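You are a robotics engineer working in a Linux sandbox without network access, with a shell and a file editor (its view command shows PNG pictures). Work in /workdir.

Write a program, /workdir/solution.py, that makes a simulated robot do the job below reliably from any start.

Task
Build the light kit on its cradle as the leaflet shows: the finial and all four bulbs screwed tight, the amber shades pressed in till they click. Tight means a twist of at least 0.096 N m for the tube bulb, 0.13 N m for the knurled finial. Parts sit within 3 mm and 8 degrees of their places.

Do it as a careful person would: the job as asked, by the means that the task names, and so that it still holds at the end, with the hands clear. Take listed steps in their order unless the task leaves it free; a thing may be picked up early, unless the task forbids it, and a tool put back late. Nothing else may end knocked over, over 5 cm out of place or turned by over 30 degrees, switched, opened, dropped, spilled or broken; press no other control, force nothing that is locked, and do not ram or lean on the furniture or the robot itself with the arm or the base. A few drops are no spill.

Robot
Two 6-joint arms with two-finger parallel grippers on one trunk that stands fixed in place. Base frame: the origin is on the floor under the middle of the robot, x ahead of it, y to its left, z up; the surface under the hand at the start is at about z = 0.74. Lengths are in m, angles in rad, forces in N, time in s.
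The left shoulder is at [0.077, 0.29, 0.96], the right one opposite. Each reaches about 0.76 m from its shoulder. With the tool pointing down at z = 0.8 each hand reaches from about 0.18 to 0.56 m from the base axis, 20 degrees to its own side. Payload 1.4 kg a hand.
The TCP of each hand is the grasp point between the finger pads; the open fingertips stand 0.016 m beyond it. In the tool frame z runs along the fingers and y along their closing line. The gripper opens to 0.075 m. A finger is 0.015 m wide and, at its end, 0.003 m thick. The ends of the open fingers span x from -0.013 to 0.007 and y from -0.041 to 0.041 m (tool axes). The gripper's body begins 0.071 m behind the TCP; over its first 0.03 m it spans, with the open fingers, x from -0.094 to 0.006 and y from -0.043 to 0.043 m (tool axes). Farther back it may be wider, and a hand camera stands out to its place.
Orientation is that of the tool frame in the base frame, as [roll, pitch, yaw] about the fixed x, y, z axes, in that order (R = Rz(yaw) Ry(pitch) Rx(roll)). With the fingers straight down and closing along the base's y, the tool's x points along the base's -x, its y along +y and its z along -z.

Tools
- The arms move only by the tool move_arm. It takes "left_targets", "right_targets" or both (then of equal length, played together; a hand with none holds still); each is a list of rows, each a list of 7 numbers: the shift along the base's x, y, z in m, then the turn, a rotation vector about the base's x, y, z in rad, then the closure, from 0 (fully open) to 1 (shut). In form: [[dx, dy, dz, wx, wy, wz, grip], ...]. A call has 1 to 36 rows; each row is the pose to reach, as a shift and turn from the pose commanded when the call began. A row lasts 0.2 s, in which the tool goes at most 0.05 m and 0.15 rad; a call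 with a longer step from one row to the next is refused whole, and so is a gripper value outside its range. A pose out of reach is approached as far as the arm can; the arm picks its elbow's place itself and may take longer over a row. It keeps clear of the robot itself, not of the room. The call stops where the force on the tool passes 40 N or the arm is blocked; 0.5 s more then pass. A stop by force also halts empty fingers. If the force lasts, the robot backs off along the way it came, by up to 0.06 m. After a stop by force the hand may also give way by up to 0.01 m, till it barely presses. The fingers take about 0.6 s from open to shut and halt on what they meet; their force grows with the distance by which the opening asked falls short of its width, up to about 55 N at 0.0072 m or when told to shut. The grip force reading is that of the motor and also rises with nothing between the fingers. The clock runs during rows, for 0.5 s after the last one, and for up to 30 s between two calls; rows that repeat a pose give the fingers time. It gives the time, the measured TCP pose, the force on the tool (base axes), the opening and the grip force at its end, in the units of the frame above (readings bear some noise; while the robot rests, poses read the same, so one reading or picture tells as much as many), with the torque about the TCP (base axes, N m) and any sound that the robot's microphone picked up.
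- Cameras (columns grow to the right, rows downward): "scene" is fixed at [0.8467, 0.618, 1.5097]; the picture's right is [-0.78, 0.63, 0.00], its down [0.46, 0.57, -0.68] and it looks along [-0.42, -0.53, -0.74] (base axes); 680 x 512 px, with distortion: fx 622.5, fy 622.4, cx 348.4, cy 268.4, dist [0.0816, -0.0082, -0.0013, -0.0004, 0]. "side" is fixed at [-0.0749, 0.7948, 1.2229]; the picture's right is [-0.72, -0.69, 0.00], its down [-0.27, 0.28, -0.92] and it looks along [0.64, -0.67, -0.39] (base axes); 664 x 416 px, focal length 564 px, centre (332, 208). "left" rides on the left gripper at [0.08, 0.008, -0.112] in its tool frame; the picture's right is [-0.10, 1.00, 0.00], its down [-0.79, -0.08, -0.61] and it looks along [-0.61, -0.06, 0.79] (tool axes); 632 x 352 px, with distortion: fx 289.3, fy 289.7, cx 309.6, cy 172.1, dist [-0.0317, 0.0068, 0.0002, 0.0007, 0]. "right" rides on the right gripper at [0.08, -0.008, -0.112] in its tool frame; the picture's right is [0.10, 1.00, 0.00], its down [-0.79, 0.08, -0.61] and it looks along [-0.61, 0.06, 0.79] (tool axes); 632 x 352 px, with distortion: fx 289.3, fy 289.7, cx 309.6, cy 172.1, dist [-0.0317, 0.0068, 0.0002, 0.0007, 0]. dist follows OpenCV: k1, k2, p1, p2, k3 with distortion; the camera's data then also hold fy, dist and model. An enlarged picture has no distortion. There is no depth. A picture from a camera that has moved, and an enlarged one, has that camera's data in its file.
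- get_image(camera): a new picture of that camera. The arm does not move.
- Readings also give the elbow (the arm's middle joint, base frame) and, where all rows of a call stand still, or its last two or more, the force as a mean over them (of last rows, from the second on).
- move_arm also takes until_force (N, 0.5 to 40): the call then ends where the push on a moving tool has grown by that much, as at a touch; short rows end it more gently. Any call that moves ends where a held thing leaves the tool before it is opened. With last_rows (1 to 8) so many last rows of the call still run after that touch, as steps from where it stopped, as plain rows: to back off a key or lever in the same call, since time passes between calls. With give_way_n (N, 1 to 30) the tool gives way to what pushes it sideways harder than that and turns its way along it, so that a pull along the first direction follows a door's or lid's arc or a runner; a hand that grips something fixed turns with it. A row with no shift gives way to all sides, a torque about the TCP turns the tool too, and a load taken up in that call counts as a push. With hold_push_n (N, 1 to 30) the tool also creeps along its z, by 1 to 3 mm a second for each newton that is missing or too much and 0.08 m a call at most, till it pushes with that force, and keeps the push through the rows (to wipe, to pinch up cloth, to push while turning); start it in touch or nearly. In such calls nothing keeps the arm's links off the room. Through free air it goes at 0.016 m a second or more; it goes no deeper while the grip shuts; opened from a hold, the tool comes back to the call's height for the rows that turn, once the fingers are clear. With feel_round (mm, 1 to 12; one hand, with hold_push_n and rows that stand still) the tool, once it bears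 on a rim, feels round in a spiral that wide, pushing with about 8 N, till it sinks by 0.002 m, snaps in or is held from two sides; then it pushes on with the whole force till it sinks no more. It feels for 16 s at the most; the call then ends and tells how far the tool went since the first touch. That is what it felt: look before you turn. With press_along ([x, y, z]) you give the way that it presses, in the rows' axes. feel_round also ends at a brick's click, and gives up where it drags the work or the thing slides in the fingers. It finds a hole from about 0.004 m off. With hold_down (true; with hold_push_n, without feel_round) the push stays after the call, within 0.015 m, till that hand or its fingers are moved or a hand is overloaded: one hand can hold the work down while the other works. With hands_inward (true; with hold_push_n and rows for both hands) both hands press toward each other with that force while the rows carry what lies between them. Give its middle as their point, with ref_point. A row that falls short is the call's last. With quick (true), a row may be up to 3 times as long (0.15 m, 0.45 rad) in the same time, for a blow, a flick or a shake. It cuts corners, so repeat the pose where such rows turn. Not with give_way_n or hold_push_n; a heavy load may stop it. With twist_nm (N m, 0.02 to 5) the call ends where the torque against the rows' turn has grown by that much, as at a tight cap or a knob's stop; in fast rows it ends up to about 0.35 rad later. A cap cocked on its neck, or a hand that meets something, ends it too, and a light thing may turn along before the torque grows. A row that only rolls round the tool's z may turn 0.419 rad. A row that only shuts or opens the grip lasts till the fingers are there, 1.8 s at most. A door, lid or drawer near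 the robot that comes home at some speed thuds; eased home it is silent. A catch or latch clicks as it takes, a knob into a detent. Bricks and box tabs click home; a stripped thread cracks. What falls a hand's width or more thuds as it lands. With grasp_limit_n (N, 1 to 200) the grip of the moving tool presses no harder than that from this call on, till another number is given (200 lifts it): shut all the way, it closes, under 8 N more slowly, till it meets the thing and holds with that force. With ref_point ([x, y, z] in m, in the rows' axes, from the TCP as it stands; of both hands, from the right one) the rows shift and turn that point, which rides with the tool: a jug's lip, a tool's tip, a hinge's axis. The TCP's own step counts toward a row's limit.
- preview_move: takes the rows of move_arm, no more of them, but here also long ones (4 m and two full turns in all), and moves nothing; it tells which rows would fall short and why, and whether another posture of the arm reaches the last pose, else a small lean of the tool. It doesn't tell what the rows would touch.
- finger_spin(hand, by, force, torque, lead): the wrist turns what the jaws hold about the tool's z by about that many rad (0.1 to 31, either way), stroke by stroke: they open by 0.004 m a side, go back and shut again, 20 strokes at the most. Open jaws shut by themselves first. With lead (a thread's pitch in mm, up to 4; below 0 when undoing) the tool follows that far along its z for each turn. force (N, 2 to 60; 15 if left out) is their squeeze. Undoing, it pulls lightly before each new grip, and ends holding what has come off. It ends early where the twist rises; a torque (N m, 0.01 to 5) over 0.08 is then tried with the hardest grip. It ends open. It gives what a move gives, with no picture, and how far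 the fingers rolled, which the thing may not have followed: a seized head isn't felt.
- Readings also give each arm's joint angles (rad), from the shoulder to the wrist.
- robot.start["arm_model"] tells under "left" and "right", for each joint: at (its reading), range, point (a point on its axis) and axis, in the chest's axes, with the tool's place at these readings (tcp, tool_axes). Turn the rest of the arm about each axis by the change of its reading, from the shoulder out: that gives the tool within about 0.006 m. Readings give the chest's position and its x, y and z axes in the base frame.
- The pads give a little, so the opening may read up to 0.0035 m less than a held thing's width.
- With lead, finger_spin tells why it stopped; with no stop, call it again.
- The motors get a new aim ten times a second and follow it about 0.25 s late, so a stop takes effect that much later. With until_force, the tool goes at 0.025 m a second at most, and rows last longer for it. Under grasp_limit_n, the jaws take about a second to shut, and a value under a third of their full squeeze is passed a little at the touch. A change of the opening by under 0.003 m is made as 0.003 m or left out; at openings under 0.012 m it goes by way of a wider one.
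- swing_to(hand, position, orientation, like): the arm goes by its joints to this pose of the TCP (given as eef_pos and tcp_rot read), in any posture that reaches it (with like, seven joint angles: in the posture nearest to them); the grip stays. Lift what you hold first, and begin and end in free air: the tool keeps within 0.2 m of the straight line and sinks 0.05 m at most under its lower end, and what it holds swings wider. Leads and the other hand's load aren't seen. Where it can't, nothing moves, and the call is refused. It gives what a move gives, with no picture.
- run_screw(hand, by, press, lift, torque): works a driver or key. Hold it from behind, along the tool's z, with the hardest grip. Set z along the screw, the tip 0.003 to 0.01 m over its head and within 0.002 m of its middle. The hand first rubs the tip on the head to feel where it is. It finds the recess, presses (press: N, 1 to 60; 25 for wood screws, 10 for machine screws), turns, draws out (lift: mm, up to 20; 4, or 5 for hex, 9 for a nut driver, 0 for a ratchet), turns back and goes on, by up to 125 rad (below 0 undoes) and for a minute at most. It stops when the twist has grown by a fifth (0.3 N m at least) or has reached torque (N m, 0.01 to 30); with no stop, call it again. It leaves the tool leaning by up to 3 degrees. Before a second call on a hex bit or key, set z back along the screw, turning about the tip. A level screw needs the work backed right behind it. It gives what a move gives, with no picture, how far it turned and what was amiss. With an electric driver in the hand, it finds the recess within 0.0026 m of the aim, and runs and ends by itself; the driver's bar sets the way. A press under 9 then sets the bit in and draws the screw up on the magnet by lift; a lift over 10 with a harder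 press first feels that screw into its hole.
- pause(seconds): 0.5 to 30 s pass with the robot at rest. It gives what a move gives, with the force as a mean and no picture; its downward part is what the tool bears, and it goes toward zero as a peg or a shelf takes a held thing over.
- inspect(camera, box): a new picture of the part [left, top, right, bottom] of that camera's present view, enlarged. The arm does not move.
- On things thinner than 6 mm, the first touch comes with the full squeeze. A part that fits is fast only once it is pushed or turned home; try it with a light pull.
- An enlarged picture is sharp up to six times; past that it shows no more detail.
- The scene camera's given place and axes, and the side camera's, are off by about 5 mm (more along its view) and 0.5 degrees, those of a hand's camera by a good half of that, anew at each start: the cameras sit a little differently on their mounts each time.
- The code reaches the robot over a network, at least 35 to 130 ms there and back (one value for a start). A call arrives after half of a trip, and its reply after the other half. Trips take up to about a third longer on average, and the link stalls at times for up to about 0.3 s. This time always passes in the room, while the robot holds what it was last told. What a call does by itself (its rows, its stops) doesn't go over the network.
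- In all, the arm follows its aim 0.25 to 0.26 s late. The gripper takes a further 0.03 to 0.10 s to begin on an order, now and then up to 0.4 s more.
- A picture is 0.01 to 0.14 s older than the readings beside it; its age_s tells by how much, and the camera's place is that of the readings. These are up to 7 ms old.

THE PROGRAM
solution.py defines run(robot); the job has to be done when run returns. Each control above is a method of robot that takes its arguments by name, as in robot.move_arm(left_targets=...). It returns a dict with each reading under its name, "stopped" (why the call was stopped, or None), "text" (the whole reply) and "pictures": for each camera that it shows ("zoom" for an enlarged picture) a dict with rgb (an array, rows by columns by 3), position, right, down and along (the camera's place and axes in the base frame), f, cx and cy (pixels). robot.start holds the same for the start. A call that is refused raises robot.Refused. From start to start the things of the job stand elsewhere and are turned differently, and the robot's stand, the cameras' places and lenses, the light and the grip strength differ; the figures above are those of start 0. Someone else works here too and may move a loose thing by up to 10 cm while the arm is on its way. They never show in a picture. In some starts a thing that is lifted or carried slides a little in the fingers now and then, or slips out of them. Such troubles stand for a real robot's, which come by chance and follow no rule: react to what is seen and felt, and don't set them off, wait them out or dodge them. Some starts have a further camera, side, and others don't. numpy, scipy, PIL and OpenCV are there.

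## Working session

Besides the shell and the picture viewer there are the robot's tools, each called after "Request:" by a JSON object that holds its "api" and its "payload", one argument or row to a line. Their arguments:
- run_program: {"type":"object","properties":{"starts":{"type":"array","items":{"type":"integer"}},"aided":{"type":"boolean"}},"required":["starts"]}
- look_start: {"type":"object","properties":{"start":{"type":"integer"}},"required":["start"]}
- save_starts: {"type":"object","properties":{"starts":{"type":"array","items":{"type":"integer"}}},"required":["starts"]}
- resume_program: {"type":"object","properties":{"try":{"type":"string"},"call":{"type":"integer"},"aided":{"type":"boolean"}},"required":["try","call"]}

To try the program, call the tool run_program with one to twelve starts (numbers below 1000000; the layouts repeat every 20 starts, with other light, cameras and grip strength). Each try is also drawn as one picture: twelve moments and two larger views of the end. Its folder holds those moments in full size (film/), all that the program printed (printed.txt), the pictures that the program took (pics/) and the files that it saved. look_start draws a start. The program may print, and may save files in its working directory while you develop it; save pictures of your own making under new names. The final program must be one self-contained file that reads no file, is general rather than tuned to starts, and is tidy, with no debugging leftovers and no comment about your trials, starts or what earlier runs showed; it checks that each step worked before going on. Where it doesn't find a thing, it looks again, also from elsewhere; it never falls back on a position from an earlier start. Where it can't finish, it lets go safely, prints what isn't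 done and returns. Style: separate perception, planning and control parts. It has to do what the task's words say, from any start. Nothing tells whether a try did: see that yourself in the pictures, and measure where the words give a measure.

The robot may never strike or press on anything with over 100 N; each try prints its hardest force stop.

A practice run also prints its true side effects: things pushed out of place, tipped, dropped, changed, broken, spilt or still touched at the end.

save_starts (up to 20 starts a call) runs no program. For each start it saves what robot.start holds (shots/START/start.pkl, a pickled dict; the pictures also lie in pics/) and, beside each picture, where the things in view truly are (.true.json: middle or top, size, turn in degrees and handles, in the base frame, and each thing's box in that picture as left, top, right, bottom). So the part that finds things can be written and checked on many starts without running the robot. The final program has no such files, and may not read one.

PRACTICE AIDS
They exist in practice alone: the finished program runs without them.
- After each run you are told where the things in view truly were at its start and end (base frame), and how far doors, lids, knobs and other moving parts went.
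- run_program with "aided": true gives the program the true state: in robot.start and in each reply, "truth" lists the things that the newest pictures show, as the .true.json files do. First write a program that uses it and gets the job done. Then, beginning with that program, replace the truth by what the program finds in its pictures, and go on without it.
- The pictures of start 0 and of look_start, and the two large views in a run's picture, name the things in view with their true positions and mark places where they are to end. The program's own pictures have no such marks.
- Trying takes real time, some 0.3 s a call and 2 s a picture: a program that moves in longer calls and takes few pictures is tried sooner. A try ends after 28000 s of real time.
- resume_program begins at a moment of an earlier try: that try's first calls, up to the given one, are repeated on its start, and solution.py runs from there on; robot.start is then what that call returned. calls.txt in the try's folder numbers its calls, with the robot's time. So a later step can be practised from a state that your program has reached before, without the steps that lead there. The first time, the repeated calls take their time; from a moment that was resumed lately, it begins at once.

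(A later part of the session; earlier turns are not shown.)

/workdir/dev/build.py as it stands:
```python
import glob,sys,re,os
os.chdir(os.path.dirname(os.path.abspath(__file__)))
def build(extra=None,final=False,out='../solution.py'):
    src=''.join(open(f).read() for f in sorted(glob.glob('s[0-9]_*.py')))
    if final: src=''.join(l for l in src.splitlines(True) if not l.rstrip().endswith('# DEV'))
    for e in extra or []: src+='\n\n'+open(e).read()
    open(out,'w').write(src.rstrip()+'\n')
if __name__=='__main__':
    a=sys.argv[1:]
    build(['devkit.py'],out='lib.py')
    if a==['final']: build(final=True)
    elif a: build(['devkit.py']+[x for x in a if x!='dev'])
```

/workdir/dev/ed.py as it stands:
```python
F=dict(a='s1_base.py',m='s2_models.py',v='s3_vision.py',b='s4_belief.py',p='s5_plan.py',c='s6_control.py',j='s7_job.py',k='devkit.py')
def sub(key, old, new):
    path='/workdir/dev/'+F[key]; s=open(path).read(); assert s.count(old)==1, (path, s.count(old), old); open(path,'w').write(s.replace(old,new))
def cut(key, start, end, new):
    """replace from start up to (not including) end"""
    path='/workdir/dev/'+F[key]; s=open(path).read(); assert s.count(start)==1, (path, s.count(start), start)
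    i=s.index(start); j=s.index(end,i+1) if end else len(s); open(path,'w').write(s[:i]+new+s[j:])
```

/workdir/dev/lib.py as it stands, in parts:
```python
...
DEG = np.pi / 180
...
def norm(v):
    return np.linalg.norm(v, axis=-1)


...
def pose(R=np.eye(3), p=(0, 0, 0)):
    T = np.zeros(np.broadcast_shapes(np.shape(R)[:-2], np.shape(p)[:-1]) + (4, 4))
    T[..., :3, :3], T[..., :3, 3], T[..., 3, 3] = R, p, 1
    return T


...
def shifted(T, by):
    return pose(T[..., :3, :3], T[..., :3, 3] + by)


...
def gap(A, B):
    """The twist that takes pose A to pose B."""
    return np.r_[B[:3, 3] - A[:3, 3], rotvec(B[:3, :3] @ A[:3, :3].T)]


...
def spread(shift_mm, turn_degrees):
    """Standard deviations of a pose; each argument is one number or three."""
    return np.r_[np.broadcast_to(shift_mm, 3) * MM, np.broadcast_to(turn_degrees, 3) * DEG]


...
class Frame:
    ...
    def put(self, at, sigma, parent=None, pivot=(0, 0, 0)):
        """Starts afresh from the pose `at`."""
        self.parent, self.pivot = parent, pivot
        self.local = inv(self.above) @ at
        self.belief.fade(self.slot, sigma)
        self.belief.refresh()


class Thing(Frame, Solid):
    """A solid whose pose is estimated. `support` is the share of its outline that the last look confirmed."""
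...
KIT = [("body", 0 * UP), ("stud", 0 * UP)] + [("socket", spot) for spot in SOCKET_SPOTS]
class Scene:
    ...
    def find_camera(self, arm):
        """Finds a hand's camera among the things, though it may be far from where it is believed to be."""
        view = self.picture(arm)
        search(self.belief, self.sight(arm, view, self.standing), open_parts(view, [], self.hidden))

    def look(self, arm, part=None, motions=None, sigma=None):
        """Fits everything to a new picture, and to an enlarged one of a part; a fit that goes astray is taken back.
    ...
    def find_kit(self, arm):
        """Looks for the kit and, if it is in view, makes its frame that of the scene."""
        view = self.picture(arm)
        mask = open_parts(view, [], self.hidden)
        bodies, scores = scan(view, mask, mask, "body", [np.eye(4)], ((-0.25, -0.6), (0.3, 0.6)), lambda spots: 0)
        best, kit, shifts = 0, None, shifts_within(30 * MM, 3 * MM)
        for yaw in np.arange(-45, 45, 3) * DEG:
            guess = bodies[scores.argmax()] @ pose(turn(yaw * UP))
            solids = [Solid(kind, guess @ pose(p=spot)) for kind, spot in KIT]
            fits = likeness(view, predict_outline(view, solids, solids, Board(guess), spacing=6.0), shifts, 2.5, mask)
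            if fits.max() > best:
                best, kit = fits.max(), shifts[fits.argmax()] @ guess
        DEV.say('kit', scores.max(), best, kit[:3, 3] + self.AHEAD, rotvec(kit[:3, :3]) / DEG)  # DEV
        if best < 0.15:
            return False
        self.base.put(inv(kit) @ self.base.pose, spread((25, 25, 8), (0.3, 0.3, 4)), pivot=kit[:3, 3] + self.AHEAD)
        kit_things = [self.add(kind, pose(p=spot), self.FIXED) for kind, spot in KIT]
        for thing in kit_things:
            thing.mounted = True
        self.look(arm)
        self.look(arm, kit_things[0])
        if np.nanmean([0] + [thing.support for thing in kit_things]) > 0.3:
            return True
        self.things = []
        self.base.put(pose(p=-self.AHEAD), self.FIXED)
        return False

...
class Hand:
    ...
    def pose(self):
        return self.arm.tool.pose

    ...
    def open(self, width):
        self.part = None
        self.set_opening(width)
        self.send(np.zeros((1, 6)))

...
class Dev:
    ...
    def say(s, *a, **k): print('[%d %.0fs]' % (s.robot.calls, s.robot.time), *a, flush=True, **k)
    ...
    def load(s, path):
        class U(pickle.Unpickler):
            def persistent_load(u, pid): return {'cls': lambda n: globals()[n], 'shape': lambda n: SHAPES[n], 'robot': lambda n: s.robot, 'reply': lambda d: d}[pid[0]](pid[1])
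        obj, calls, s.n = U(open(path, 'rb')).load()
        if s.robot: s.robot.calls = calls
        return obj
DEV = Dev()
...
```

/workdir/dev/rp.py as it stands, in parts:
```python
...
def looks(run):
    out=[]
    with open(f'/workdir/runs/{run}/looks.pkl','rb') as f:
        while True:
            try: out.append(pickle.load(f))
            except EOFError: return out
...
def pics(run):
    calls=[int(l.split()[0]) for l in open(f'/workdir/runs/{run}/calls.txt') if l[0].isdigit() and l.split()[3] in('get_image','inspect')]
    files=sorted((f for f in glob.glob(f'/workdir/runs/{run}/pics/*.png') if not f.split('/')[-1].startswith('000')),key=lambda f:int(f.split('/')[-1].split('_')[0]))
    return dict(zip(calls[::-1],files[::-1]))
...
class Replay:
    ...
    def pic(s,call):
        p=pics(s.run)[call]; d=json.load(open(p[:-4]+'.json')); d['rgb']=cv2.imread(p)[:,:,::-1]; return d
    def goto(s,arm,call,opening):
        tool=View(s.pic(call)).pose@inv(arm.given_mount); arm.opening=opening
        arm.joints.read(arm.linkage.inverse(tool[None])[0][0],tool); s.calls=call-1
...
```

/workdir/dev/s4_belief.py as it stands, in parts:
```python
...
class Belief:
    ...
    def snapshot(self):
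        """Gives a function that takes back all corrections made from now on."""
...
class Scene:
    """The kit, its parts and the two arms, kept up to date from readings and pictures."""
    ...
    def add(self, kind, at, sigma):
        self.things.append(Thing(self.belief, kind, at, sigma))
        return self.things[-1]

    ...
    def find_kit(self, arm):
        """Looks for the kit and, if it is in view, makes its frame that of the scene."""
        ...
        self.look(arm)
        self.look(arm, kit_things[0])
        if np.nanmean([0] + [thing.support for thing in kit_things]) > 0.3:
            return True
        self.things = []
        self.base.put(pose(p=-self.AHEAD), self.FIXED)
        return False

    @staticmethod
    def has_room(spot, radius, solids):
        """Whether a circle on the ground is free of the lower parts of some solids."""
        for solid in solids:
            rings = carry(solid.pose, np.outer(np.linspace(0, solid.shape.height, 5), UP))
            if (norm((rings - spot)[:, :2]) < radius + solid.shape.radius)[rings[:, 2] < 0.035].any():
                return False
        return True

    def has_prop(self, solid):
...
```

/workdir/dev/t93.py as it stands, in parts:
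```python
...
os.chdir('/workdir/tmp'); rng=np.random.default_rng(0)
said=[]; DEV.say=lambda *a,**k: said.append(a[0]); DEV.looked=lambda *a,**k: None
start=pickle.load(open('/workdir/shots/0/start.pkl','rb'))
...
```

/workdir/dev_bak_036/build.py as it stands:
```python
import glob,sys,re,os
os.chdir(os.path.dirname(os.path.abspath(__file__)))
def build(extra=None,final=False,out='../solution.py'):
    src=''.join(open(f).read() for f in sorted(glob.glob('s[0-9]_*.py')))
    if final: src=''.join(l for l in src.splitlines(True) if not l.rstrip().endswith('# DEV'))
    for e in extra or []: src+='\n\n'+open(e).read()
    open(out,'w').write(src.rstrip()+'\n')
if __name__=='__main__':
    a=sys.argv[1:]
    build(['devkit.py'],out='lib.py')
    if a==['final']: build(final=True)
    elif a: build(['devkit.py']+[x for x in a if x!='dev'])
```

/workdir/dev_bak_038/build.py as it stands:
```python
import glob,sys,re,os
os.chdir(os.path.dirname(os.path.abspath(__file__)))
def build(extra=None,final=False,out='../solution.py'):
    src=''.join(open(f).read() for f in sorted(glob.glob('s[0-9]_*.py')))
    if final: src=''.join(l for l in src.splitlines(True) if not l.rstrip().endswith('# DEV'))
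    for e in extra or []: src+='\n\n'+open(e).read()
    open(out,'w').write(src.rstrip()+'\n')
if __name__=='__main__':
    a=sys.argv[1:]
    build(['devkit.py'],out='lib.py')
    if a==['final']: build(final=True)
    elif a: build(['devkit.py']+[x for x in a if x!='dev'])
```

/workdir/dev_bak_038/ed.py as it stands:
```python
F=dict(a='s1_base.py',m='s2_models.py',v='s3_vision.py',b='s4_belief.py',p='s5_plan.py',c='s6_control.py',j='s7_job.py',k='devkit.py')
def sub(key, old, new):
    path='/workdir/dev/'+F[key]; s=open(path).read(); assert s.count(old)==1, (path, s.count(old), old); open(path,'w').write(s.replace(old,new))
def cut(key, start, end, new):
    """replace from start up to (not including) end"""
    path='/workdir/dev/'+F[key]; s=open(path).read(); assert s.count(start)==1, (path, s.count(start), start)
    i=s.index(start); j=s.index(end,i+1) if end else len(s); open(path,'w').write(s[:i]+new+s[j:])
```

```bash
cd /workdir; grep -h "s\] kit " runs/03[2-8]_start*/log.txt | awk '{print $4,$5,$6,$7,$8,$9,$10,$11,$12,$13}' | python3 -c "
import sys,re,numpy as np
R=np.array([[float(x) for x in re.findall(r'-?\d+\.?\d*(?:e-?\d+)?',l)] for l in sys.stdin])
print(len(R)); print(np.percentile(R,[0,5,50,95,100],axis=0).round(2))"; grep -c "s\] kit " runs/03[2-8]_start*/log.txt | grep -v ":1$"
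cd dev; PYTHONPATH=. python3 - <<'E'
from ed import *
cut('b','''        best, kit, shifts = 0, None''','''        if np.nanmean([0] + [thing.support for thing in kit_things])''','''        spot = bodies[scores.argmax(), :3, 3]
        DEV.say('kit', scores.max(), spot + self.AHEAD)  # DEV
        self.base.put(shifted(self.base.pose, -spot), spread((15, 15, 8), (0.3, 0.3, 8)), pivot=spot + self.AHEAD)
        self.things = [Thing(self.belief, kind, pose(p=foot), self.FIXED) for kind, foot in KIT]
        for thing in self.things:
            thing.mounted = True
        self.find_camera(arm)
        self.look(arm)
        self.look(arm, self.things[0])
''')
sub('b','for thing in kit_things]) > 0.3','for thing in self.things]) > 0.4')
E
python3 build.py; sed -i 's/said.append(a\[0\])/said.append(a)/; s/else .FAIL.)/else "FAIL"+str([a for a in said if a[0]=="kit"][-1][1:]))/' t93.py
(python3 t93.py plain 97 99 101 102 104 105 > ../tmp/n1.txt 2>&1 &) ; time python3 t93.py plain 106 107 108 109 110 111; sleep 15; cat ../tmp/n1.txt
```

```text
75
[[ 0.21  0.1   0.5  -0.31  0.75  0.    0.   -9.  ]
 [ 0.36  0.24  0.51  0.14  0.75  0.    0.   -6.  ]
 [ 0.43  0.39  0.53  0.16  0.75  0.    0.    0.  ]
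 [ 0.5   0.49  0.54  0.17  0.75  0.    0.    3.  ]
 [ 0.53  0.53  0.57  0.18  0.75  0.    0.    3.  ]]
runs/032_start82/log.txt:3
106 0.88(0,0) 0.87(0,0) 0.82(0,0) 0.83(0,0)
107 0.88(0,0) 0.88(0,0) 0.88(0,0) 0.81(0,0)
108 0.86(0,0) 0.86(0,0) 0.87(0,0) 0.80(0,0)
109 0.86(0,0) 0.87(0,0) 0.87(0,0) 0.85(0,0)
110 0.84(0,0) 0.88(0,0) 0.86(0,0) 0.76(0,0)
111 0.87(0,0) 0.86(0,0) 0.86(0,0) 0.79(0,0)
97 0.85(0,0) 0.77(0,0) 0.84(0,0) 0.85(0,0)
99 0.85(0,0) 0.86(0,0) 0.85(0,0) 0.77(0,0)
101 0.86(0,0) 0.84(0,0) 0.71(0,0) 0.83(1,0)
102 0.85(0,0) 0.84(0,0) 0.82(0,0) 0.82(0,0)
104 0.84(0,0) 0.84(0,0) 0.84(0,0) 0.70(0,0)
105 0.86(0,0) 0.86(0,0) 0.86(0,0) 0.78(0,0)
real	2m14.834s
user	2m7.145s
sys	0m5.922s
```

```bash
cd /workdir/dev; PYTHONPATH=. python3 - <<'E'
from ed import *
cut('b','''        spot = bodies[scores.argmax(), :3, 3]''','''    @staticmethod
    def has_room''','''        kit = [self.add(kind, pose(p=foot), self.FIXED) for kind, foot in KIT]
        for thing in kit:
            thing.mounted = True
        spot, restore = bodies[scores.argmax(), :3, 3], self.belief.snapshot()
        DEV.say('kit', scores.max(), spot + self.AHEAD)  # DEV
        self.base.put(shifted(self.base.pose, -spot), spread((15, 15, 8), (0.3, 0.3, 8)), pivot=spot + self.AHEAD)
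        self.find_camera(arm)
        self.look(arm)
        self.look(arm, kit[0])
        if np.nanmean([0] + [thing.support for thing in kit]) < 0.4:
            self.things = []
            restore()
        return bool(self.things)

''')
E
python3 build.py; grep -n "def find_kit" -A22 s4_belief.py
cat > t94.py <<'E'
"""find_kit from any wide picture of the first survey"""
import sys,types
from rp import *
class Same(Replay):
    def get_image(s,**k): return dict(pictures=dict(a=s.pic(s.c)))
    inspect=get_image
os.chdir('/workdir/tmp')
said=[]; DEV.say=lambda *a,**k: said.append(a); DEV.looked=lambda *a,**k: None
start=pickle.load(open('/workdir/shots/0/start.pkl','rb'))
for st in sys.argv[1:]:
    run='038_start'+st; LL=looks(run); DEV.robot=None; old=DEV.load(sorted(glob.glob(f'../runs/{run}/ck*.pkl'))[0])
    out=[]
    for L in [L for L in LL[2:90] if L['arm']=='left' and 'zoom' not in pics(run)[L['calls'][0]] and (len(L['calls'])==1 or L['n']%9==0)]:
        sc=Scene(types.SimpleNamespace(start=start)); arm=sc.arms['left']; arm.given_mount=old.scene.arms['left'].given_mount; arm.camera.local=arm.given_mount
        r=Same(run,types.SimpleNamespace(scene=sc)); r.c=L['calls'][0]; r.goto(arm,r.c,L['hands'][0][1])
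        ok=sc.find_kit(arm); g=gap(L['cam'],arm.camera.pose)
        out.append('%d:%.2f(%.0f,%.0f)'%(L['n'],np.nanmean([t.support for t in sc.things]),norm(g[:3])*1000,norm(g[3:])/DEG) if ok else '%d:no'%L['n'])
    print(st,*out,flush=True)
E
(python3 t94.py 97 99 101 > ../tmp/n1.txt 2>&1 &) ; time python3 t94.py 105 107 111; sleep 15; cat ../tmp/n1.txt
```

```text
520:    def find_kit(self, arm):
521-        """Looks for the kit and, if it is in view, makes its frame that of the scene."""
522-        view = self.picture(arm)
523-        mask = open_parts(view, [], self.hidden)
524-        bodies, scores = scan(view, mask, mask, "body", [np.eye(4)], ((-0.25, -0.6), (0.3, 0.6)), lambda spots: 0)
525-        kit = [self.add(kind, pose(p=foot), self.FIXED) for kind, foot in KIT]
526-        for thing in kit:
527-            thing.mounted = True
528-        spot, restore = bodies[scores.argmax(), :3, 3], self.belief.snapshot()
529-        DEV.say('kit', scores.max(), spot + self.AHEAD)  # DEV
530-        self.base.put(shifted(self.base.pose, -spot), spread((15, 15, 8), (0.3, 0.3, 8)), pivot=spot + self.AHEAD)
531-        self.find_camera(arm)
532-        self.look(arm)
533-        self.look(arm, kit[0])
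534-        if np.nanmean([0] + [thing.support for thing in kit]) < 0.4:
535-            self.things = []
536-            restore()
537-        return bool(self.things)
538-
539-    @staticmethod
540-    def has_room(spot, radius, solids):
541-        """Whether a circle on the ground is free of the lower parts of some solids."""
542-        for solid in solids:
105 6:0.86(1,0) 17:0.82(1,0) 21:0.82(1,0) 26:0.86(1,0) 27:0.85(0,0) 29:no 30:0.79(3,0) 31:0.87(0,0) 32:0.80(1,0) 36:no 45:0.75(1,0) 54:0.62(1,0) 63:0.65(1,0) 81:0.88(6,2) 90:no
107 6:0.88(1,0) 17:0.84(1,0) 21:0.86(1,0) 27:0.87(1,0) 28:0.87(0,0) 36:0.77(1,0) 45:0.75(0,0) 54:0.69(0,0) 63:no 72:no 90:0.62(0,0)
111 6:0.87(1,0) 17:0.85(1,0) 21:0.89(1,0) 27:0.87(0,0) 28:0.86(1,0) 36:no 45:0.75(0,0) 54:0.71(1,0) 72:no 90:no
97 6:0.87(2,0) 18:0.83(1,0) 22:0.84(1,0) 29:0.86(1,0) 34:0.89(2,0) 36:no 45:0.72(0,0) 54:0.68(1,0) 63:0.68(1,0) 72:no 90:no
99 6:0.88(1,0) 17:0.85(1,0) 21:0.85(1,0) 27:0.87(1,0) 28:0.87(0,0) 36:no 45:0.76(0,0) 54:0.70(1,0) 63:no 72:no 90:no
101 6:0.85(1,0) 17:0.85(1,0) 21:0.86(1,0) 27:0.88(1,0) 28:0.87(1,0) 36:no 45:0.72(0,0) 54:0.66(1,0) 63:0.47(642,22) 72:no 90:no
real	3m14.474s
user	3m1.448s
sys	0m9.901s
```

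```bash
cd /workdir/dev; PYTHONPATH=. python3 - <<'E'
from ed import *
sub('b','np.nanmean([0] + [thing.support for thing in kit]) < 0.4','np.nan_to_num([thing.support for thing in kit]).mean() < 0.4')
E
python3 build.py dev; python3 t93.py plain 105 101; cat dry.py | head -30; timeout 500 python3 dry.py 0 2>&1 | tail -5; cd ..
```

```text
105 0.86(0,0) 0.85(0,0) 0.78(0,0) 0.80(0,0)
101 0.86(0,0) 0.84(0,0) 0.85(0,0) 0.76(0,0)
from lib import *
import time
class R: pass
def fresh(st):
    r=R(); r.start=pickle.load(open(f'../shots/{st}/start.pkl','rb'))
    sc=Scene(r); sc.base.put(pose(p=(-.523,-.16,-.749)),Scene.FIXED)
    for k,p in KIT: sc.add(k,pose(p=p),Scene.FIXED).mounted=True
    nominal(sc); return sc
def fill(sc,place,active,say=True):
    hops=[]
    for _ in range(6):
        t=time.time(); f=plan_supply(sc,place,active,3*MM) or plan_supply(sc,place,active,MM) or plan_clearing(sc,place.kind)
        if not f: return hops+['NONE %.0fs'%(time.time()-t)],active
        part,goal,p=f; active=p.arm; hops.append(DEV.describe(*f)+' %.1fs'%(time.time()-t))
        part.put(goal.home,Scene.FIXED)
        if part.shape.flat and .5<tilt_of(goal.home)<2: part.put(pose(p=goal.foot*(1,1,0)),Scene.FIXED)
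        if goal is place:
            part.mounted=True; place.part=part
            if place.kind in THREADS or place.kind=='shade': hops.append('work '+DEV.describe(part,place,plan_work(sc,place,active,3*MM)).split(' c')[-1])
            break
    return hops,active
if __name__=='__main__':
  for st in map(int,sys.argv[1:]):
    sc=fresh(st); active=sc.arms['left']
    for place in leaflet():
        hops,active=fill(sc,place,active); print(' | '.join(hops))
near left bulb left [-110. -125.] c0.56 h46 l5 b0 -80/5 -10/5 [-125.  105.] 0.9s | work 0.39 h46 l5 b0 -10/5 -10/5 [-125.  105.]
far right shade left [-25. 270.] c1.15 h78 l50 b0 10/50 -20/50 [-55. -20.] 0.6s | work 0.93 h78 l45 b0 -20/45 -20/45 [-70. -20.]
far left shade left [ 70. 270.] c0.94 h78 l45 b0 10/45 -20/45 [-50. -20.] 0.6s | work 0.59 h78 l35 b0 -20/35 -20/35 [-65. -15.]
near right shade left [ 70. 175.] c0.41 h78 l30 b0 5/30 -30/30 [-95.  40.] 0.6s | work 0.10 h78 l15 b0 -30/15 -30/15 [-140.   80.]
near left shade left [-25. 175.] c0.10 h78 l15 b0 5/15 -10/15 [-75.  60.] 0.5s | work 0.01 h78 l5 b0 -10/5 -10/5 [-125.  105.]
```

Request:
{"api": "run_program", "payload": {
  "starts": [105,112,113,114,115,116,117,118,119,120,121,122]
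}}

```text
start 105: the program ran to its end; ended at 1693 s after 1185 calls; force stops 0; side effects: none; picture: runs/039_start105/film.png
truly, at the start (base frame, m): shade cup middle [0.593, -0.02, 0.755], turned -90.0 degrees; socket sleeve middle [0.413, 0.47, 0.766], turned -90.0 degrees; shade cup middle [0.593, -0.11, 0.755], turned -90.0 degrees; socket sleeve middle [0.413, 0.412, 0.766], turned -90.0 degrees; shade cup middle [0.503, -0.02, 0.755], turned -90.0 degrees; socket sleeve middle [0.413, 0.354, 0.766], turned -90.0 degrees; shade cup middle [0.503, -0.11, 0.755], turned -90.0 degrees; socket sleeve middle [0.413, 0.296, 0.766], turned -90.0 degrees; center cap middle [0.383, 0.16, 0.756], turned -90.0 degrees; finial neck middle [0.383, 0.228, 0.76], turned -90.0 degrees; tube bulb middle [0.413, 0.035, 0.79], turned 90.0 degrees; amber shade middle [0.593, 0.43, 0.799], turned 90.0 degrees; tube bulb middle [0.413, -0.028, 0.79], turned 90.0 degrees; amber shade middle [0.593, 0.335, 0.799], turned 90.0 degrees; tube bulb middle [0.413, -0.091, 0.79], turned 90.0 degrees; amber shade middle [0.498, 0.43, 0.799], turned 90.0 degrees
truly, at the end (base frame, m): shade cup middle [0.449, 0.235, 0.801], turned -12.0 degrees; socket sleeve middle [0.596, 0.087, 0.815], turned -136.0 degrees; shade cup middle [0.448, 0.086, 0.801], turned -75.0 degrees; socket sleeve middle [0.596, 0.235, 0.815], turned -113.0 degrees; shade cup middle [0.597, 0.086, 0.801], turned -100.0 degrees; socket sleeve middle [0.449, 0.235, 0.815], turned -90.0 degrees; shade cup middle [0.597, 0.235, 0.801], turned 16.0 degrees; socket sleeve middle [0.448, 0.087, 0.815], turned -146.0 degrees; center cap middle [0.522, 0.161, 0.808], turned -86.0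 degrees; finial neck middle [0.522, 0.161, 0.826], turned -97.0 degrees; tube bulb middle [0.448, 0.235, 0.856], turned -90.0 degrees; amber shade middle [0.597, 0.235, 0.848], turned 51.0 degrees; tube bulb middle [0.448, 0.087, 0.856], turned -145.0 degrees; amber shade middle [0.449, 0.235, 0.848], turned 74.0 degrees; tube bulb middle [0.597, 0.235, 0.856], turned -169.0 degrees; amber shade middle [0.597, 0.086, 0.848], turned 58.0 degrees
1185 calls 1693 s; 19 done; The light kit is built.

start 112: the program ran to its end; ended at 1743 s after 1210 calls; force stops 0; side effects: none; picture: runs/039_start112/film.png
truly, at the start (base frame, m): shade cup middle [0.593, -0.02, 0.755], turned -90.0 degrees; socket sleeve middle [0.413, 0.47, 0.766], turned -90.0 degrees; shade cup middle [0.593, -0.11, 0.755], turned -90.0 degrees; socket sleeve middle [0.413, 0.412, 0.766], turned -90.0 degrees; shade cup middle [0.503, -0.02, 0.755], turned -90.0 degrees; socket sleeve middle [0.413, 0.354, 0.766], turned -90.0 degrees; shade cup middle [0.503, -0.11, 0.755], turned -90.0 degrees; socket sleeve middle [0.413, 0.296, 0.766], turned -90.0 degrees; center cap middle [0.383, 0.16, 0.756], turned -90.0 degrees; finial neck middle [0.383, 0.228, 0.76], turned -90.0 degrees; tube bulb middle [0.413, 0.035, 0.79], turned 90.0 degrees; amber shade middle [0.593, 0.43, 0.799], turned 90.0 degrees; tube bulb middle [0.413, -0.028, 0.79], turned 90.0 degrees; amber shade middle [0.593, 0.335, 0.799], turned 90.0 degrees; tube bulb middle [0.413, -0.091, 0.79], turned 90.0 degrees; amber shade middle [0.498, 0.43, 0.799], turned 90.0 degrees
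truly, at the end (base frame, m): shade cup middle [0.449, 0.235, 0.801], turned -86.0 degrees; socket sleeve middle [0.597, 0.087, 0.815], turned -140.0 degrees; shade cup middle [0.449, 0.087, 0.801], turned -64.0 degrees; socket sleeve middle [0.597, 0.235, 0.815], turned -120.0 degrees; shade cup middle [0.598, 0.235, 0.801], turned -13.0 degrees; socket sleeve middle [0.449, 0.235, 0.815], turned -89.0 degrees; shade cup middle [0.598, 0.087, 0.801], turned -30.0 degrees; socket sleeve middle [0.449, 0.086, 0.815], turned -146.0 degrees; center cap middle [0.524, 0.161, 0.808], turned -85.0 degrees; finial neck middle [0.523, 0.161, 0.826], turned -101.0 degrees; tube bulb middle [0.449, 0.235, 0.856], turned -85.0 degrees; amber shade middle [0.598, 0.087, 0.848], turned 100.0 degrees; tube bulb middle [0.449, 0.087, 0.856], turned -144.0 degrees; amber shade middle [0.449, 0.087, 0.848], turned 64.0 degrees; tube bulb middle [0.597, 0.235, 0.856], turned -170.0 degrees; amber shade middle [0.598, 0.235, 0.848], turned 50.0 degrees
1210 calls 1743 s; 19 done;  the left hand is off its line;  the shade slid in the fingers; The light kit is built.

start 113: the program ran to its end; ended at 1768 s after 1213 calls; force stops 0; side effects: none; picture: runs/039_start113/film.png
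truly, at the start (base frame, m): shade cup middle [0.593, -0.02, 0.755], turned -90.0 degrees; socket sleeve middle [0.413, 0.47, 0.766], turned -90.0 degrees; shade cup middle [0.593, -0.11, 0.755], turned -90.0 degrees; socket sleeve middle [0.413, 0.412, 0.766], turned -90.0 degrees; shade cup middle [0.503, -0.02, 0.755], turned -90.0 degrees; socket sleeve middle [0.413, 0.354, 0.766], turned -90.0 degrees; shade cup middle [0.503, -0.11, 0.755], turned -90.0 degrees; socket sleeve middle [0.413, 0.296, 0.766], turned -90.0 degrees; center cap middle [0.383, 0.16, 0.756], turned -90.0 degrees; finial neck middle [0.383, 0.228, 0.76], turned -90.0 degrees; tube bulb middle [0.413, 0.035, 0.79], turned 90.0 degrees; amber shade middle [0.593, 0.43, 0.799], turned 90.0 degrees; tube bulb middle [0.413, -0.028, 0.79], turned 90.0 degrees; amber shade middle [0.593, 0.335, 0.799], turned 90.0 degrees; tube bulb middle [0.413, -0.091, 0.79], turned 90.0 degrees; amber shade middle [0.498, 0.43, 0.799], turned 90.0 degrees
truly, at the end (base frame, m): shade cup middle [0.448, 0.233, 0.801], turned -15.0 degrees; socket sleeve middle [0.596, 0.086, 0.815], turned -137.0 degrees; shade cup middle [0.448, 0.085, 0.801], turned -82.0 degrees; socket sleeve middle [0.596, 0.234, 0.815], turned -118.0 degrees; shade cup middle [0.596, 0.234, 0.801], turned -11.0 degrees; socket sleeve middle [0.448, 0.234, 0.815], turned -89.0 degrees; shade cup middle [0.596, 0.085, 0.801], turned -28.0 degrees; socket sleeve middle [0.448, 0.085, 0.815], turned -146.0 degrees; center cap middle [0.522, 0.16, 0.808], turned -80.0 degrees; finial neck middle [0.522, 0.16, 0.826], turned -86.0 degrees; tube bulb middle [0.448, 0.234, 0.856], turned -85.0 degrees; amber shade middle [0.596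, 0.234, 0.848], turned 51.0 degrees; tube bulb middle [0.448, 0.086, 0.856], turned -144.0 degrees; amber shade middle [0.448, 0.233, 0.848], turned 99.0 degrees; tube bulb middle [0.596, 0.234, 0.856], turned -169.0 degrees; amber shade middle [0.596, 0.085, 0.848], turned 60.0 degrees
1213 calls 1768 s; 19 done;  the shade slid in the fingers; The light kit is built.

start 114: the program ran to its end; ended at 1714 s after 1242 calls; force stops 0; side effects: none; picture: runs/039_start114/film.png
truly, at the start (base frame, m): shade cup middle [0.593, -0.02, 0.755], turned -90.0 degrees; socket sleeve middle [0.413, 0.47, 0.766], turned -90.0 degrees; shade cup middle [0.593, -0.11, 0.755], turned -90.0 degrees; socket sleeve middle [0.413, 0.412, 0.766], turned -90.0 degrees; shade cup middle [0.503, -0.02, 0.755], turned -90.0 degrees; socket sleeve middle [0.413, 0.354, 0.766], turned -90.0 degrees; shade cup middle [0.503, -0.11, 0.755], turned -90.0 degrees; socket sleeve middle [0.413, 0.296, 0.766], turned -90.0 degrees; center cap middle [0.383, 0.16, 0.756], turned -90.0 degrees; finial neck middle [0.383, 0.228, 0.76], turned -90.0 degrees; tube bulb middle [0.413, 0.035, 0.79], turned 90.0 degrees; amber shade middle [0.593, 0.43, 0.799], turned 90.0 degrees; tube bulb middle [0.413, -0.028, 0.79], turned 90.0 degrees; amber shade middle [0.593, 0.335, 0.799], turned 90.0 degrees; tube bulb middle [0.413, -0.091, 0.79], turned 90.0 degrees; amber shade middle [0.498, 0.43, 0.799], turned 90.0 degrees
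truly, at the end (base frame, m): shade cup middle [0.449, 0.235, 0.801], turned -15.0 degrees; socket sleeve middle [0.597, 0.087, 0.815], turned -132.0 degrees; shade cup middle [0.448, 0.087, 0.801], turned -67.0 degrees; socket sleeve middle [0.597, 0.235, 0.815], turned -115.0 degrees; shade cup middle [0.597, 0.087, 0.801], turned -98.0 degrees; socket sleeve middle [0.449, 0.235, 0.815], turned -88.0 degrees; shade cup middle [0.597, 0.235, 0.801], turned 14.0 degrees; socket sleeve middle [0.448, 0.087, 0.815], turned -145.0 degrees; center cap middle [0.522, 0.161, 0.808], turned -86.0 degrees; finial neck middle [0.522, 0.162, 0.826], turned -104.0 degrees; tube bulb middle [0.448, 0.235, 0.856], turned -86.0 degrees; amber shade middle [0.597, 0.235, 0.848], turned 50.0 degrees; tube bulb middle [0.448, 0.087, 0.856], turned -146.0 degrees; amber shade middle [0.449, 0.235, 0.848], turned 75.0 degrees; tube bulb middle [0.597, 0.235, 0.856], turned -169.0 degrees; amber shade middle [0.597, 0.087, 0.848], turned 59.0 degrees
1242 calls 1714 s; 19 done;  the shade left the fingers; The light kit is built.

start 115: the program ran to its end; ended at 2295 s after 1630 calls; force stops 0; side effects: none; picture: runs/039_start115/film.png
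truly, at the start (base frame, m): shade cup middle [0.593, -0.02, 0.755], turned -90.0 degrees; socket sleeve middle [0.413, 0.47, 0.766], turned -90.0 degrees; shade cup middle [0.593, -0.11, 0.755], turned -90.0 degrees; socket sleeve middle [0.413, 0.412, 0.766], turned -90.0 degrees; shade cup middle [0.503, -0.02, 0.755], turned -90.0 degrees; socket sleeve middle [0.413, 0.354, 0.766], turned -90.0 degrees; shade cup middle [0.503, -0.11, 0.755], turned -90.0 degrees; socket sleeve middle [0.413, 0.296, 0.766], turned -90.0 degrees; center cap middle [0.383, 0.16, 0.756], turned -90.0 degrees; finial neck middle [0.383, 0.228, 0.76], turned -90.0 degrees; tube bulb middle [0.413, 0.035, 0.79], turned 90.0 degrees; amber shade middle [0.593, 0.43, 0.799], turned 90.0 degrees; tube bulb middle [0.413, -0.028, 0.79], turned 90.0 degrees; amber shade middle [0.593, 0.335, 0.799], turned 90.0 degrees; tube bulb middle [0.413, -0.091, 0.79], turned 90.0 degrees; amber shade middle [0.498, 0.43, 0.799], turned 90.0 degrees
truly, at the end (base frame, m): shade cup middle [0.45, 0.235, 0.801], turned -69.0 degrees; socket sleeve middle [0.598, 0.087, 0.815], turned -137.0 degrees; shade cup middle [0.45, 0.087, 0.801], turned -69.0 degrees; socket sleeve middle [0.597, 0.235, 0.815], turned -113.0 degrees; shade cup middle [0.598, 0.087, 0.801], turned -100.0 degrees; socket sleeve middle [0.45, 0.087, 0.815], turned -113.0 degrees; shade cup middle [0.597, 0.236, 0.801], turned 14.0 degrees; socket sleeve middle [0.45, 0.235, 0.815], turned -109.0 degrees; center cap middle [0.523, 0.162, 0.808], turned -83.0 degrees; finial neck middle [0.524, 0.161, 0.826], turned -130.0 degrees; tube bulb middle [0.449, 0.235, 0.856], turned -95.0 degrees; amber shade middle [0.597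, 0.236, 0.848], turned 35.0 degrees; tube bulb middle [0.449, 0.087, 0.856], turned -144.0 degrees; amber shade middle [0.598, 0.087, 0.848], turned 80.0 degrees; tube bulb middle [0.597, 0.235, 0.856], turned -169.0 degrees; amber shade middle [0.45, 0.087, 0.848], turned 45.0 degrees
1630 calls 2295 s; 19 done;  the cap left the fingers;  the finial left the fingers;  the finial isn't where it should be;  the finial isn't where it should be;  the finial isn't where it should be;  the cup left the fingers;  the bulb doesn't go down onto the near left bulb; The light kit is built.

start 116: the program ran to its end; ended at 1781 s after 1301 calls; force stops 0; side effects: none; picture: runs/039_start116/film.png
truly, at the start (base frame, m): shade cup middle [0.593, -0.02, 0.755], turned -90.0 degrees; socket sleeve middle [0.413, 0.47, 0.766], turned -90.0 degrees; shade cup middle [0.593, -0.11, 0.755], turned -90.0 degrees; socket sleeve middle [0.413, 0.412, 0.766], turned -90.0 degrees; shade cup middle [0.503, -0.02, 0.755], turned -90.0 degrees; socket sleeve middle [0.413, 0.354, 0.766], turned -90.0 degrees; shade cup middle [0.503, -0.11, 0.755], turned -90.0 degrees; socket sleeve middle [0.413, 0.296, 0.766], turned -90.0 degrees; center cap middle [0.383, 0.16, 0.756], turned -90.0 degrees; finial neck middle [0.383, 0.228, 0.76], turned -90.0 degrees; tube bulb middle [0.413, 0.035, 0.79], turned 90.0 degrees; amber shade middle [0.593, 0.43, 0.799], turned 90.0 degrees; tube bulb middle [0.413, -0.028, 0.79], turned 90.0 degrees; amber shade middle [0.593, 0.335, 0.799], turned 90.0 degrees; tube bulb middle [0.413, -0.091, 0.79], turned 90.0 degrees; amber shade middle [0.498, 0.43, 0.799], turned 90.0 degrees
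truly, at the end (base frame, m): shade cup middle [0.448, 0.234, 0.801], turned -20.0 degrees; shade cup middle [0.449, 0.086, 0.801], turned -80.0 degrees; socket sleeve middle [0.596, 0.235, 0.815], turned -108.0 degrees; shade cup middle [0.596, 0.087, 0.801], turned -101.0 degrees; socket sleeve middle [0.448, 0.234, 0.815], turned -89.0 degrees; shade cup middle [0.597, 0.235, 0.801], turned 10.0 degrees; socket sleeve middle [0.448, 0.086, 0.815], turned -145.0 degrees; center cap middle [0.522, 0.16, 0.808], turned -80.0 degrees; finial neck middle [0.522, 0.16, 0.826], turned -97.0 degrees; tube bulb middle [0.448, 0.235, 0.856], turned -81.0 degrees; amber shade middle [0.597, 0.235, 0.848], turned 56.0 degrees; tube bulb middle [0.448, 0.086, 0.856], turned -171.0 degrees; amber shade middle [0.449, 0.086, 0.848], turned 84.0 degrees; tube bulb middle [0.596, 0.235, 0.856], turned 149.0 degrees; amber shade middle [0.596, 0.087, 0.848], turned 58.0 degrees; tube bulb middle [0.596, 0.086, 0.856], turned 132.0 degrees
1301 calls 1781 s; 19 done;  the shade isn't where it should be; The light kit is built.

start 117: the program ran to its end; ended at 1790 s after 1301 calls; force stops 0; side effects: none; picture: runs/039_start117/film.png
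truly, at the start (base frame, m): shade cup middle [0.593, -0.02, 0.755], turned -90.0 degrees; socket sleeve middle [0.413, 0.47, 0.766], turned -90.0 degrees; shade cup middle [0.593, -0.11, 0.755], turned -90.0 degrees; socket sleeve middle [0.413, 0.412, 0.766], turned -90.0 degrees; shade cup middle [0.503, -0.02, 0.755], turned -90.0 degrees; socket sleeve middle [0.413, 0.354, 0.766], turned -90.0 degrees; shade cup middle [0.503, -0.11, 0.755], turned -90.0 degrees; socket sleeve middle [0.413, 0.296, 0.766], turned -90.0 degrees; center cap middle [0.383, 0.16, 0.756], turned -90.0 degrees; finial neck middle [0.383, 0.228, 0.76], turned -90.0 degrees; tube bulb middle [0.413, 0.035, 0.79], turned 90.0 degrees; amber shade middle [0.593, 0.43, 0.799], turned 90.0 degrees; tube bulb middle [0.413, -0.028, 0.79], turned 90.0 degrees; amber shade middle [0.593, 0.335, 0.799], turned 90.0 degrees; tube bulb middle [0.413, -0.091, 0.79], turned 90.0 degrees; amber shade middle [0.498, 0.43, 0.799], turned 90.0 degrees
truly, at the end (base frame, m): shade cup middle [0.45, 0.235, 0.801], turned -15.0 degrees; socket sleeve middle [0.597, 0.086, 0.815], turned -139.0 degrees; shade cup middle [0.448, 0.086, 0.801], turned -65.0 degrees; socket sleeve middle [0.597, 0.234, 0.815], turned -120.0 degrees; shade cup middle [0.597, 0.234, 0.801], turned -15.0 degrees; socket sleeve middle [0.449, 0.235, 0.815], turned -90.0 degrees; shade cup middle [0.597, 0.085, 0.801], turned -34.0 degrees; socket sleeve middle [0.448, 0.087, 0.815], turned -131.0 degrees; center cap middle [0.523, 0.161, 0.808], turned -86.0 degrees; finial neck middle [0.523, 0.16, 0.826], turned -101.0 degrees; tube bulb middle [0.449, 0.235, 0.856], turned -84.0 degrees; amber shade middle [0.597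, 0.234, 0.848], turned 51.0 degrees; tube bulb middle [0.448, 0.086, 0.856], turned -140.0 degrees; amber shade middle [0.448, 0.086, 0.848], turned 55.0 degrees; tube bulb middle [0.598, 0.234, 0.856], turned -178.0 degrees; amber shade middle [0.597, 0.085, 0.848], turned 54.0 degrees
1301 calls 1790 s; 19 done; The light kit is built.

start 118: the program ran to its end; ended at 1760 s after 1271 calls; force stops 0; side effects: none; picture: runs/039_start118/film.png
truly, at the start (base frame, m): shade cup middle [0.593, -0.02, 0.755], turned -90.0 degrees; socket sleeve middle [0.413, 0.47, 0.766], turned -90.0 degrees; shade cup middle [0.593, -0.11, 0.755], turned -90.0 degrees; socket sleeve middle [0.413, 0.412, 0.766], turned -90.0 degrees; shade cup middle [0.503, -0.02, 0.755], turned -90.0 degrees; socket sleeve middle [0.413, 0.354, 0.766], turned -90.0 degrees; shade cup middle [0.503, -0.11, 0.755], turned -90.0 degrees; socket sleeve middle [0.413, 0.296, 0.766], turned -90.0 degrees; center cap middle [0.383, 0.16, 0.756], turned -90.0 degrees; finial neck middle [0.383, 0.228, 0.76], turned -90.0 degrees; tube bulb middle [0.413, 0.035, 0.79], turned 90.0 degrees; amber shade middle [0.593, 0.43, 0.799], turned 90.0 degrees; tube bulb middle [0.413, -0.028, 0.79], turned 90.0 degrees; amber shade middle [0.593, 0.335, 0.799], turned 90.0 degrees; tube bulb middle [0.413, -0.091, 0.79], turned 90.0 degrees; amber shade middle [0.498, 0.43, 0.799], turned 90.0 degrees
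truly, at the end (base frame, m): shade cup middle [0.45, 0.234, 0.801], turned -8.0 degrees; socket sleeve middle [0.597, 0.085, 0.815], turned -132.0 degrees; shade cup middle [0.449, 0.086, 0.801], turned -63.0 degrees; socket sleeve middle [0.598, 0.233, 0.815], turned -109.0 degrees; shade cup middle [0.598, 0.085, 0.801], turned -101.0 degrees; socket sleeve middle [0.449, 0.234, 0.815], turned -91.0 degrees; shade cup middle [0.599, 0.234, 0.801], turned 10.0 degrees; socket sleeve middle [0.448, 0.087, 0.815], turned -130.0 degrees; center cap middle [0.524, 0.16, 0.808], turned -45.0 degrees; finial neck middle [0.523, 0.16, 0.826], turned -100.0 degrees; tube bulb middle [0.449, 0.235, 0.856], turned -75.0 degrees; amber shade middle [0.599, 0.234, 0.848], turned 50.0 degrees; tube bulb middle [0.448, 0.086, 0.856], turned -165.0 degrees; amber shade middle [0.45, 0.234, 0.848], turned 75.0 degrees; tube bulb middle [0.598, 0.234, 0.856], turned -176.0 degrees; amber shade middle [0.598, 0.085, 0.848], turned 55.0 degrees
1271 calls 1760 s; 19 done;  the cap isn't where it should be;  the cup left the fingers;  the cup left the fingers;  the far right shade doesn't click; The light kit is built.

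start 119: the program ran to its end; ended at 1670 s after 1141 calls; force stops 0; side effects: none; picture: runs/039_start119/film.png
truly, at the start (base frame, m): shade cup middle [0.593, -0.02, 0.755], turned -90.0 degrees; socket sleeve middle [0.413, 0.47, 0.766], turned -90.0 degrees; shade cup middle [0.593, -0.11, 0.755], turned -90.0 degrees; socket sleeve middle [0.413, 0.412, 0.766], turned -90.0 degrees; shade cup middle [0.503, -0.02, 0.755], turned -90.0 degrees; socket sleeve middle [0.413, 0.354, 0.766], turned -90.0 degrees; shade cup middle [0.503, -0.11, 0.755], turned -90.0 degrees; socket sleeve middle [0.413, 0.296, 0.766], turned -90.0 degrees; center cap middle [0.383, 0.16, 0.756], turned -90.0 degrees; finial neck middle [0.383, 0.228, 0.76], turned -90.0 degrees; tube bulb middle [0.413, 0.035, 0.79], turned 90.0 degrees; amber shade middle [0.593, 0.43, 0.799], turned 90.0 degrees; tube bulb middle [0.413, -0.028, 0.79], turned 90.0 degrees; amber shade middle [0.593, 0.335, 0.799], turned 90.0 degrees; tube bulb middle [0.413, -0.091, 0.79], turned 90.0 degrees; amber shade middle [0.498, 0.43, 0.799], turned 90.0 degrees
truly, at the end (base frame, m): shade cup middle [0.449, 0.235, 0.801], turned -38.0 degrees; socket sleeve middle [0.597, 0.086, 0.815], turned -142.0 degrees; shade cup middle [0.448, 0.086, 0.801], turned -66.0 degrees; socket sleeve middle [0.598, 0.234, 0.815], turned -117.0 degrees; shade cup middle [0.598, 0.234, 0.801], turned -12.0 degrees; socket sleeve middle [0.449, 0.235, 0.815], turned -90.0 degrees; shade cup middle [0.597, 0.085, 0.801], turned -26.0 degrees; socket sleeve middle [0.448, 0.086, 0.815], turned -132.0 degrees; center cap middle [0.523, 0.16, 0.808], turned -80.0 degrees; finial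 neck middle [0.523, 0.16, 0.826], turned -93.0 degrees; tube bulb middle [0.449, 0.235, 0.856], turned -88.0 degrees; amber shade middle [0.598, 0.234, 0.848], turned 50.0 degrees; tube bulb middle [0.448, 0.087, 0.856], turned -144.0 degrees; amber shade middle [0.448, 0.086, 0.848], turned 54.0 degrees; tube bulb middle [0.598, 0.234, 0.856], turned -162.0 degrees; amber shade middle [0.597, 0.085, 0.848], turned 60.0 degrees
1141 calls 1670 s; 19 done;  the cup isn't where it should be; The light kit is built.

start 120: the program ran to its end; ended at 1631 s after 1160 calls; force stops 0; side effects: none; picture: runs/039_start120/film.png
truly, at the start (base frame, m): shade cup middle [0.593, -0.02, 0.755], turned -90.0 degrees; socket sleeve middle [0.413, 0.47, 0.766], turned -90.0 degrees; shade cup middle [0.593, -0.11, 0.755], turned -90.0 degrees; socket sleeve middle [0.413, 0.412, 0.766], turned -90.0 degrees; shade cup middle [0.503, -0.02, 0.755], turned -90.0 degrees; socket sleeve middle [0.413, 0.354, 0.766], turned -90.0 degrees; shade cup middle [0.503, -0.11, 0.755], turned -90.0 degrees; socket sleeve middle [0.413, 0.296, 0.766], turned -90.0 degrees; center cap middle [0.383, 0.16, 0.756], turned -90.0 degrees; finial neck middle [0.383, 0.228, 0.76], turned -90.0 degrees; tube bulb middle [0.413, 0.035, 0.79], turned 90.0 degrees; amber shade middle [0.593, 0.43, 0.799], turned 90.0 degrees; tube bulb middle [0.413, -0.028, 0.79], turned 90.0 degrees; amber shade middle [0.593, 0.335, 0.799], turned 90.0 degrees; tube bulb middle [0.413, -0.091, 0.79], turned 90.0 degrees; amber shade middle [0.498, 0.43, 0.799], turned 90.0 degrees
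truly, at the end (base frame, m): shade cup middle [0.448, 0.085, 0.801], turned -89.0 degrees; socket sleeve middle [0.596, 0.086, 0.815], turned -130.0 degrees; shade cup middle [0.597, 0.086, 0.801], turned -75.0 degrees; socket sleeve middle [0.597, 0.234, 0.815], turned -110.0 degrees; shade cup middle [0.597, 0.234, 0.801], turned -59.0 degrees; socket sleeve middle [0.448, 0.235, 0.815], turned -90.0 degrees; shade cup middle [0.448, 0.234, 0.801], turned -99.0 degrees; socket sleeve middle [0.448, 0.085, 0.815], turned -146.0 degrees; center cap middle [0.522, 0.161, 0.808], turned -80.0 degrees; finial neck middle [0.521, 0.161, 0.826], turned -96.0 degrees; tube bulb middle [0.448, 0.234, 0.856], turned -85.0 degrees; amber shade middle [0.597, 0.234, 0.848], turned 56.0 degrees; tube bulb middle [0.448, 0.086, 0.856], turned -150.0 degrees; amber shade middle [0.448, 0.085, 0.848], turned 55.0 degrees; tube bulb middle [0.596, 0.234, 0.856], turned -169.0 degrees; amber shade middle [0.597, 0.086, 0.848], turned 60.0 degrees
1160 calls 1631 s; 19 done; The light kit is built.

start 121: the program ran to its end; ended at 1635 s after 1154 calls; force stops 0; side effects: none; picture: runs/039_start121/film.png
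truly, at the start (base frame, m): shade cup middle [0.593, -0.02, 0.755], turned -90.0 degrees; socket sleeve middle [0.413, 0.47, 0.766], turned -90.0 degrees; shade cup middle [0.593, -0.11, 0.755], turned -90.0 degrees; socket sleeve middle [0.413, 0.412, 0.766], turned -90.0 degrees; shade cup middle [0.503, -0.02, 0.755], turned -90.0 degrees; socket sleeve middle [0.413, 0.354, 0.766], turned -90.0 degrees; shade cup middle [0.503, -0.11, 0.755], turned -90.0 degrees; socket sleeve middle [0.413, 0.296, 0.766], turned -90.0 degrees; center cap middle [0.383, 0.16, 0.756], turned -90.0 degrees; finial neck middle [0.383, 0.228, 0.76], turned -90.0 degrees; tube bulb middle [0.413, 0.035, 0.79], turned 90.0 degrees; amber shade middle [0.593, 0.43, 0.799], turned 90.0 degrees; tube bulb middle [0.413, -0.028, 0.79], turned 90.0 degrees; amber shade middle [0.593, 0.335, 0.799], turned 90.0 degrees; tube bulb middle [0.413, -0.091, 0.79], turned 90.0 degrees; amber shade middle [0.498, 0.43, 0.799], turned 90.0 degrees
truly, at the end (base frame, m): shade cup middle [0.449, 0.235, 0.801], turned -85.0 degrees; socket sleeve middle [0.596, 0.086, 0.815], turned -138.0 degrees; shade cup middle [0.449, 0.086, 0.801], turned -64.0 degrees; socket sleeve middle [0.597, 0.234, 0.815], turned -115.0 degrees; shade cup middle [0.598, 0.234, 0.801], turned -10.0 degrees; socket sleeve middle [0.45, 0.235, 0.815], turned -89.0 degrees; shade cup middle [0.596, 0.086, 0.801], turned -26.0 degrees; socket sleeve middle [0.448, 0.087, 0.815], turned -129.0 degrees; center cap middle [0.522, 0.16, 0.808], turned -80.0 degrees; finial neck middle [0.522, 0.161, 0.826], turned -93.0 degrees; tube bulb middle [0.449, 0.235, 0.856], turned -86.0 degrees; amber shade middle [0.598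, 0.234, 0.848], turned 51.0 degrees; tube bulb middle [0.448, 0.086, 0.856], turned -144.0 degrees; amber shade middle [0.449, 0.235, 0.848], turned 104.0 degrees; tube bulb middle [0.597, 0.234, 0.856], turned -165.0 degrees; amber shade middle [0.596, 0.086, 0.848], turned 60.0 degrees
1154 calls 1635 s; 19 done;  the left hand is off its line; The light kit is built.

start 122: the program ran to its end; ended at 1714 s after 1211 calls; force stops 0; side effects: none; picture: runs/039_start122/film.png
truly, at the start (base frame, m): shade cup middle [0.593, -0.02, 0.755], turned -90.0 degrees; socket sleeve middle [0.413, 0.47, 0.766], turned -90.0 degrees; shade cup middle [0.593, -0.11, 0.755], turned -90.0 degrees; socket sleeve middle [0.413, 0.412, 0.766], turned -90.0 degrees; shade cup middle [0.503, -0.02, 0.755], turned -90.0 degrees; socket sleeve middle [0.413, 0.354, 0.766], turned -90.0 degrees; shade cup middle [0.503, -0.11, 0.755], turned -90.0 degrees; socket sleeve middle [0.413, 0.296, 0.766], turned -90.0 degrees; center cap middle [0.383, 0.16, 0.756], turned -90.0 degrees; finial neck middle [0.383, 0.228, 0.76], turned -90.0 degrees; tube bulb middle [0.413, 0.035, 0.79], turned 90.0 degrees; amber shade middle [0.593, 0.43, 0.799], turned 90.0 degrees; tube bulb middle [0.413, -0.028, 0.79], turned 90.0 degrees; amber shade middle [0.593, 0.335, 0.799], turned 90.0 degrees; tube bulb middle [0.413, -0.091, 0.79], turned 90.0 degrees; amber shade middle [0.498, 0.43, 0.799], turned 90.0 degrees
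truly, at the end (base frame, m): shade cup middle [0.45, 0.235, 0.801], turned -83.0 degrees; socket sleeve middle [0.597, 0.086, 0.815], turned -140.0 degrees; shade cup middle [0.448, 0.087, 0.801], turned -62.0 degrees; socket sleeve middle [0.598, 0.235, 0.815], turned -115.0 degrees; shade cup middle [0.599, 0.235, 0.801], turned -11.0 degrees; socket sleeve middle [0.45, 0.235, 0.815], turned -90.0 degrees; shade cup middle [0.598, 0.086, 0.801], turned -29.0 degrees; socket sleeve middle [0.448, 0.087, 0.815], turned -129.0 degrees; center cap middle [0.523, 0.16, 0.808], turned -81.0 degrees; finial neck middle [0.523, 0.161, 0.826], turned -109.0 degrees; tube bulb middle [0.449, 0.236, 0.856], turned -95.0 degrees; amber shade middle [0.598, 0.086, 0.848], turned 95.0 degrees; tube bulb middle [0.448, 0.087, 0.856], turned -146.0 degrees; amber shade middle [0.45, 0.235, 0.848], turned 79.0 degrees; tube bulb middle [0.598, 0.235, 0.856], turned -169.0 degrees; amber shade middle [0.599, 0.235, 0.848], turned 51.0 degrees
1211 calls 1714 s; 19 done; The light kit is built.
```

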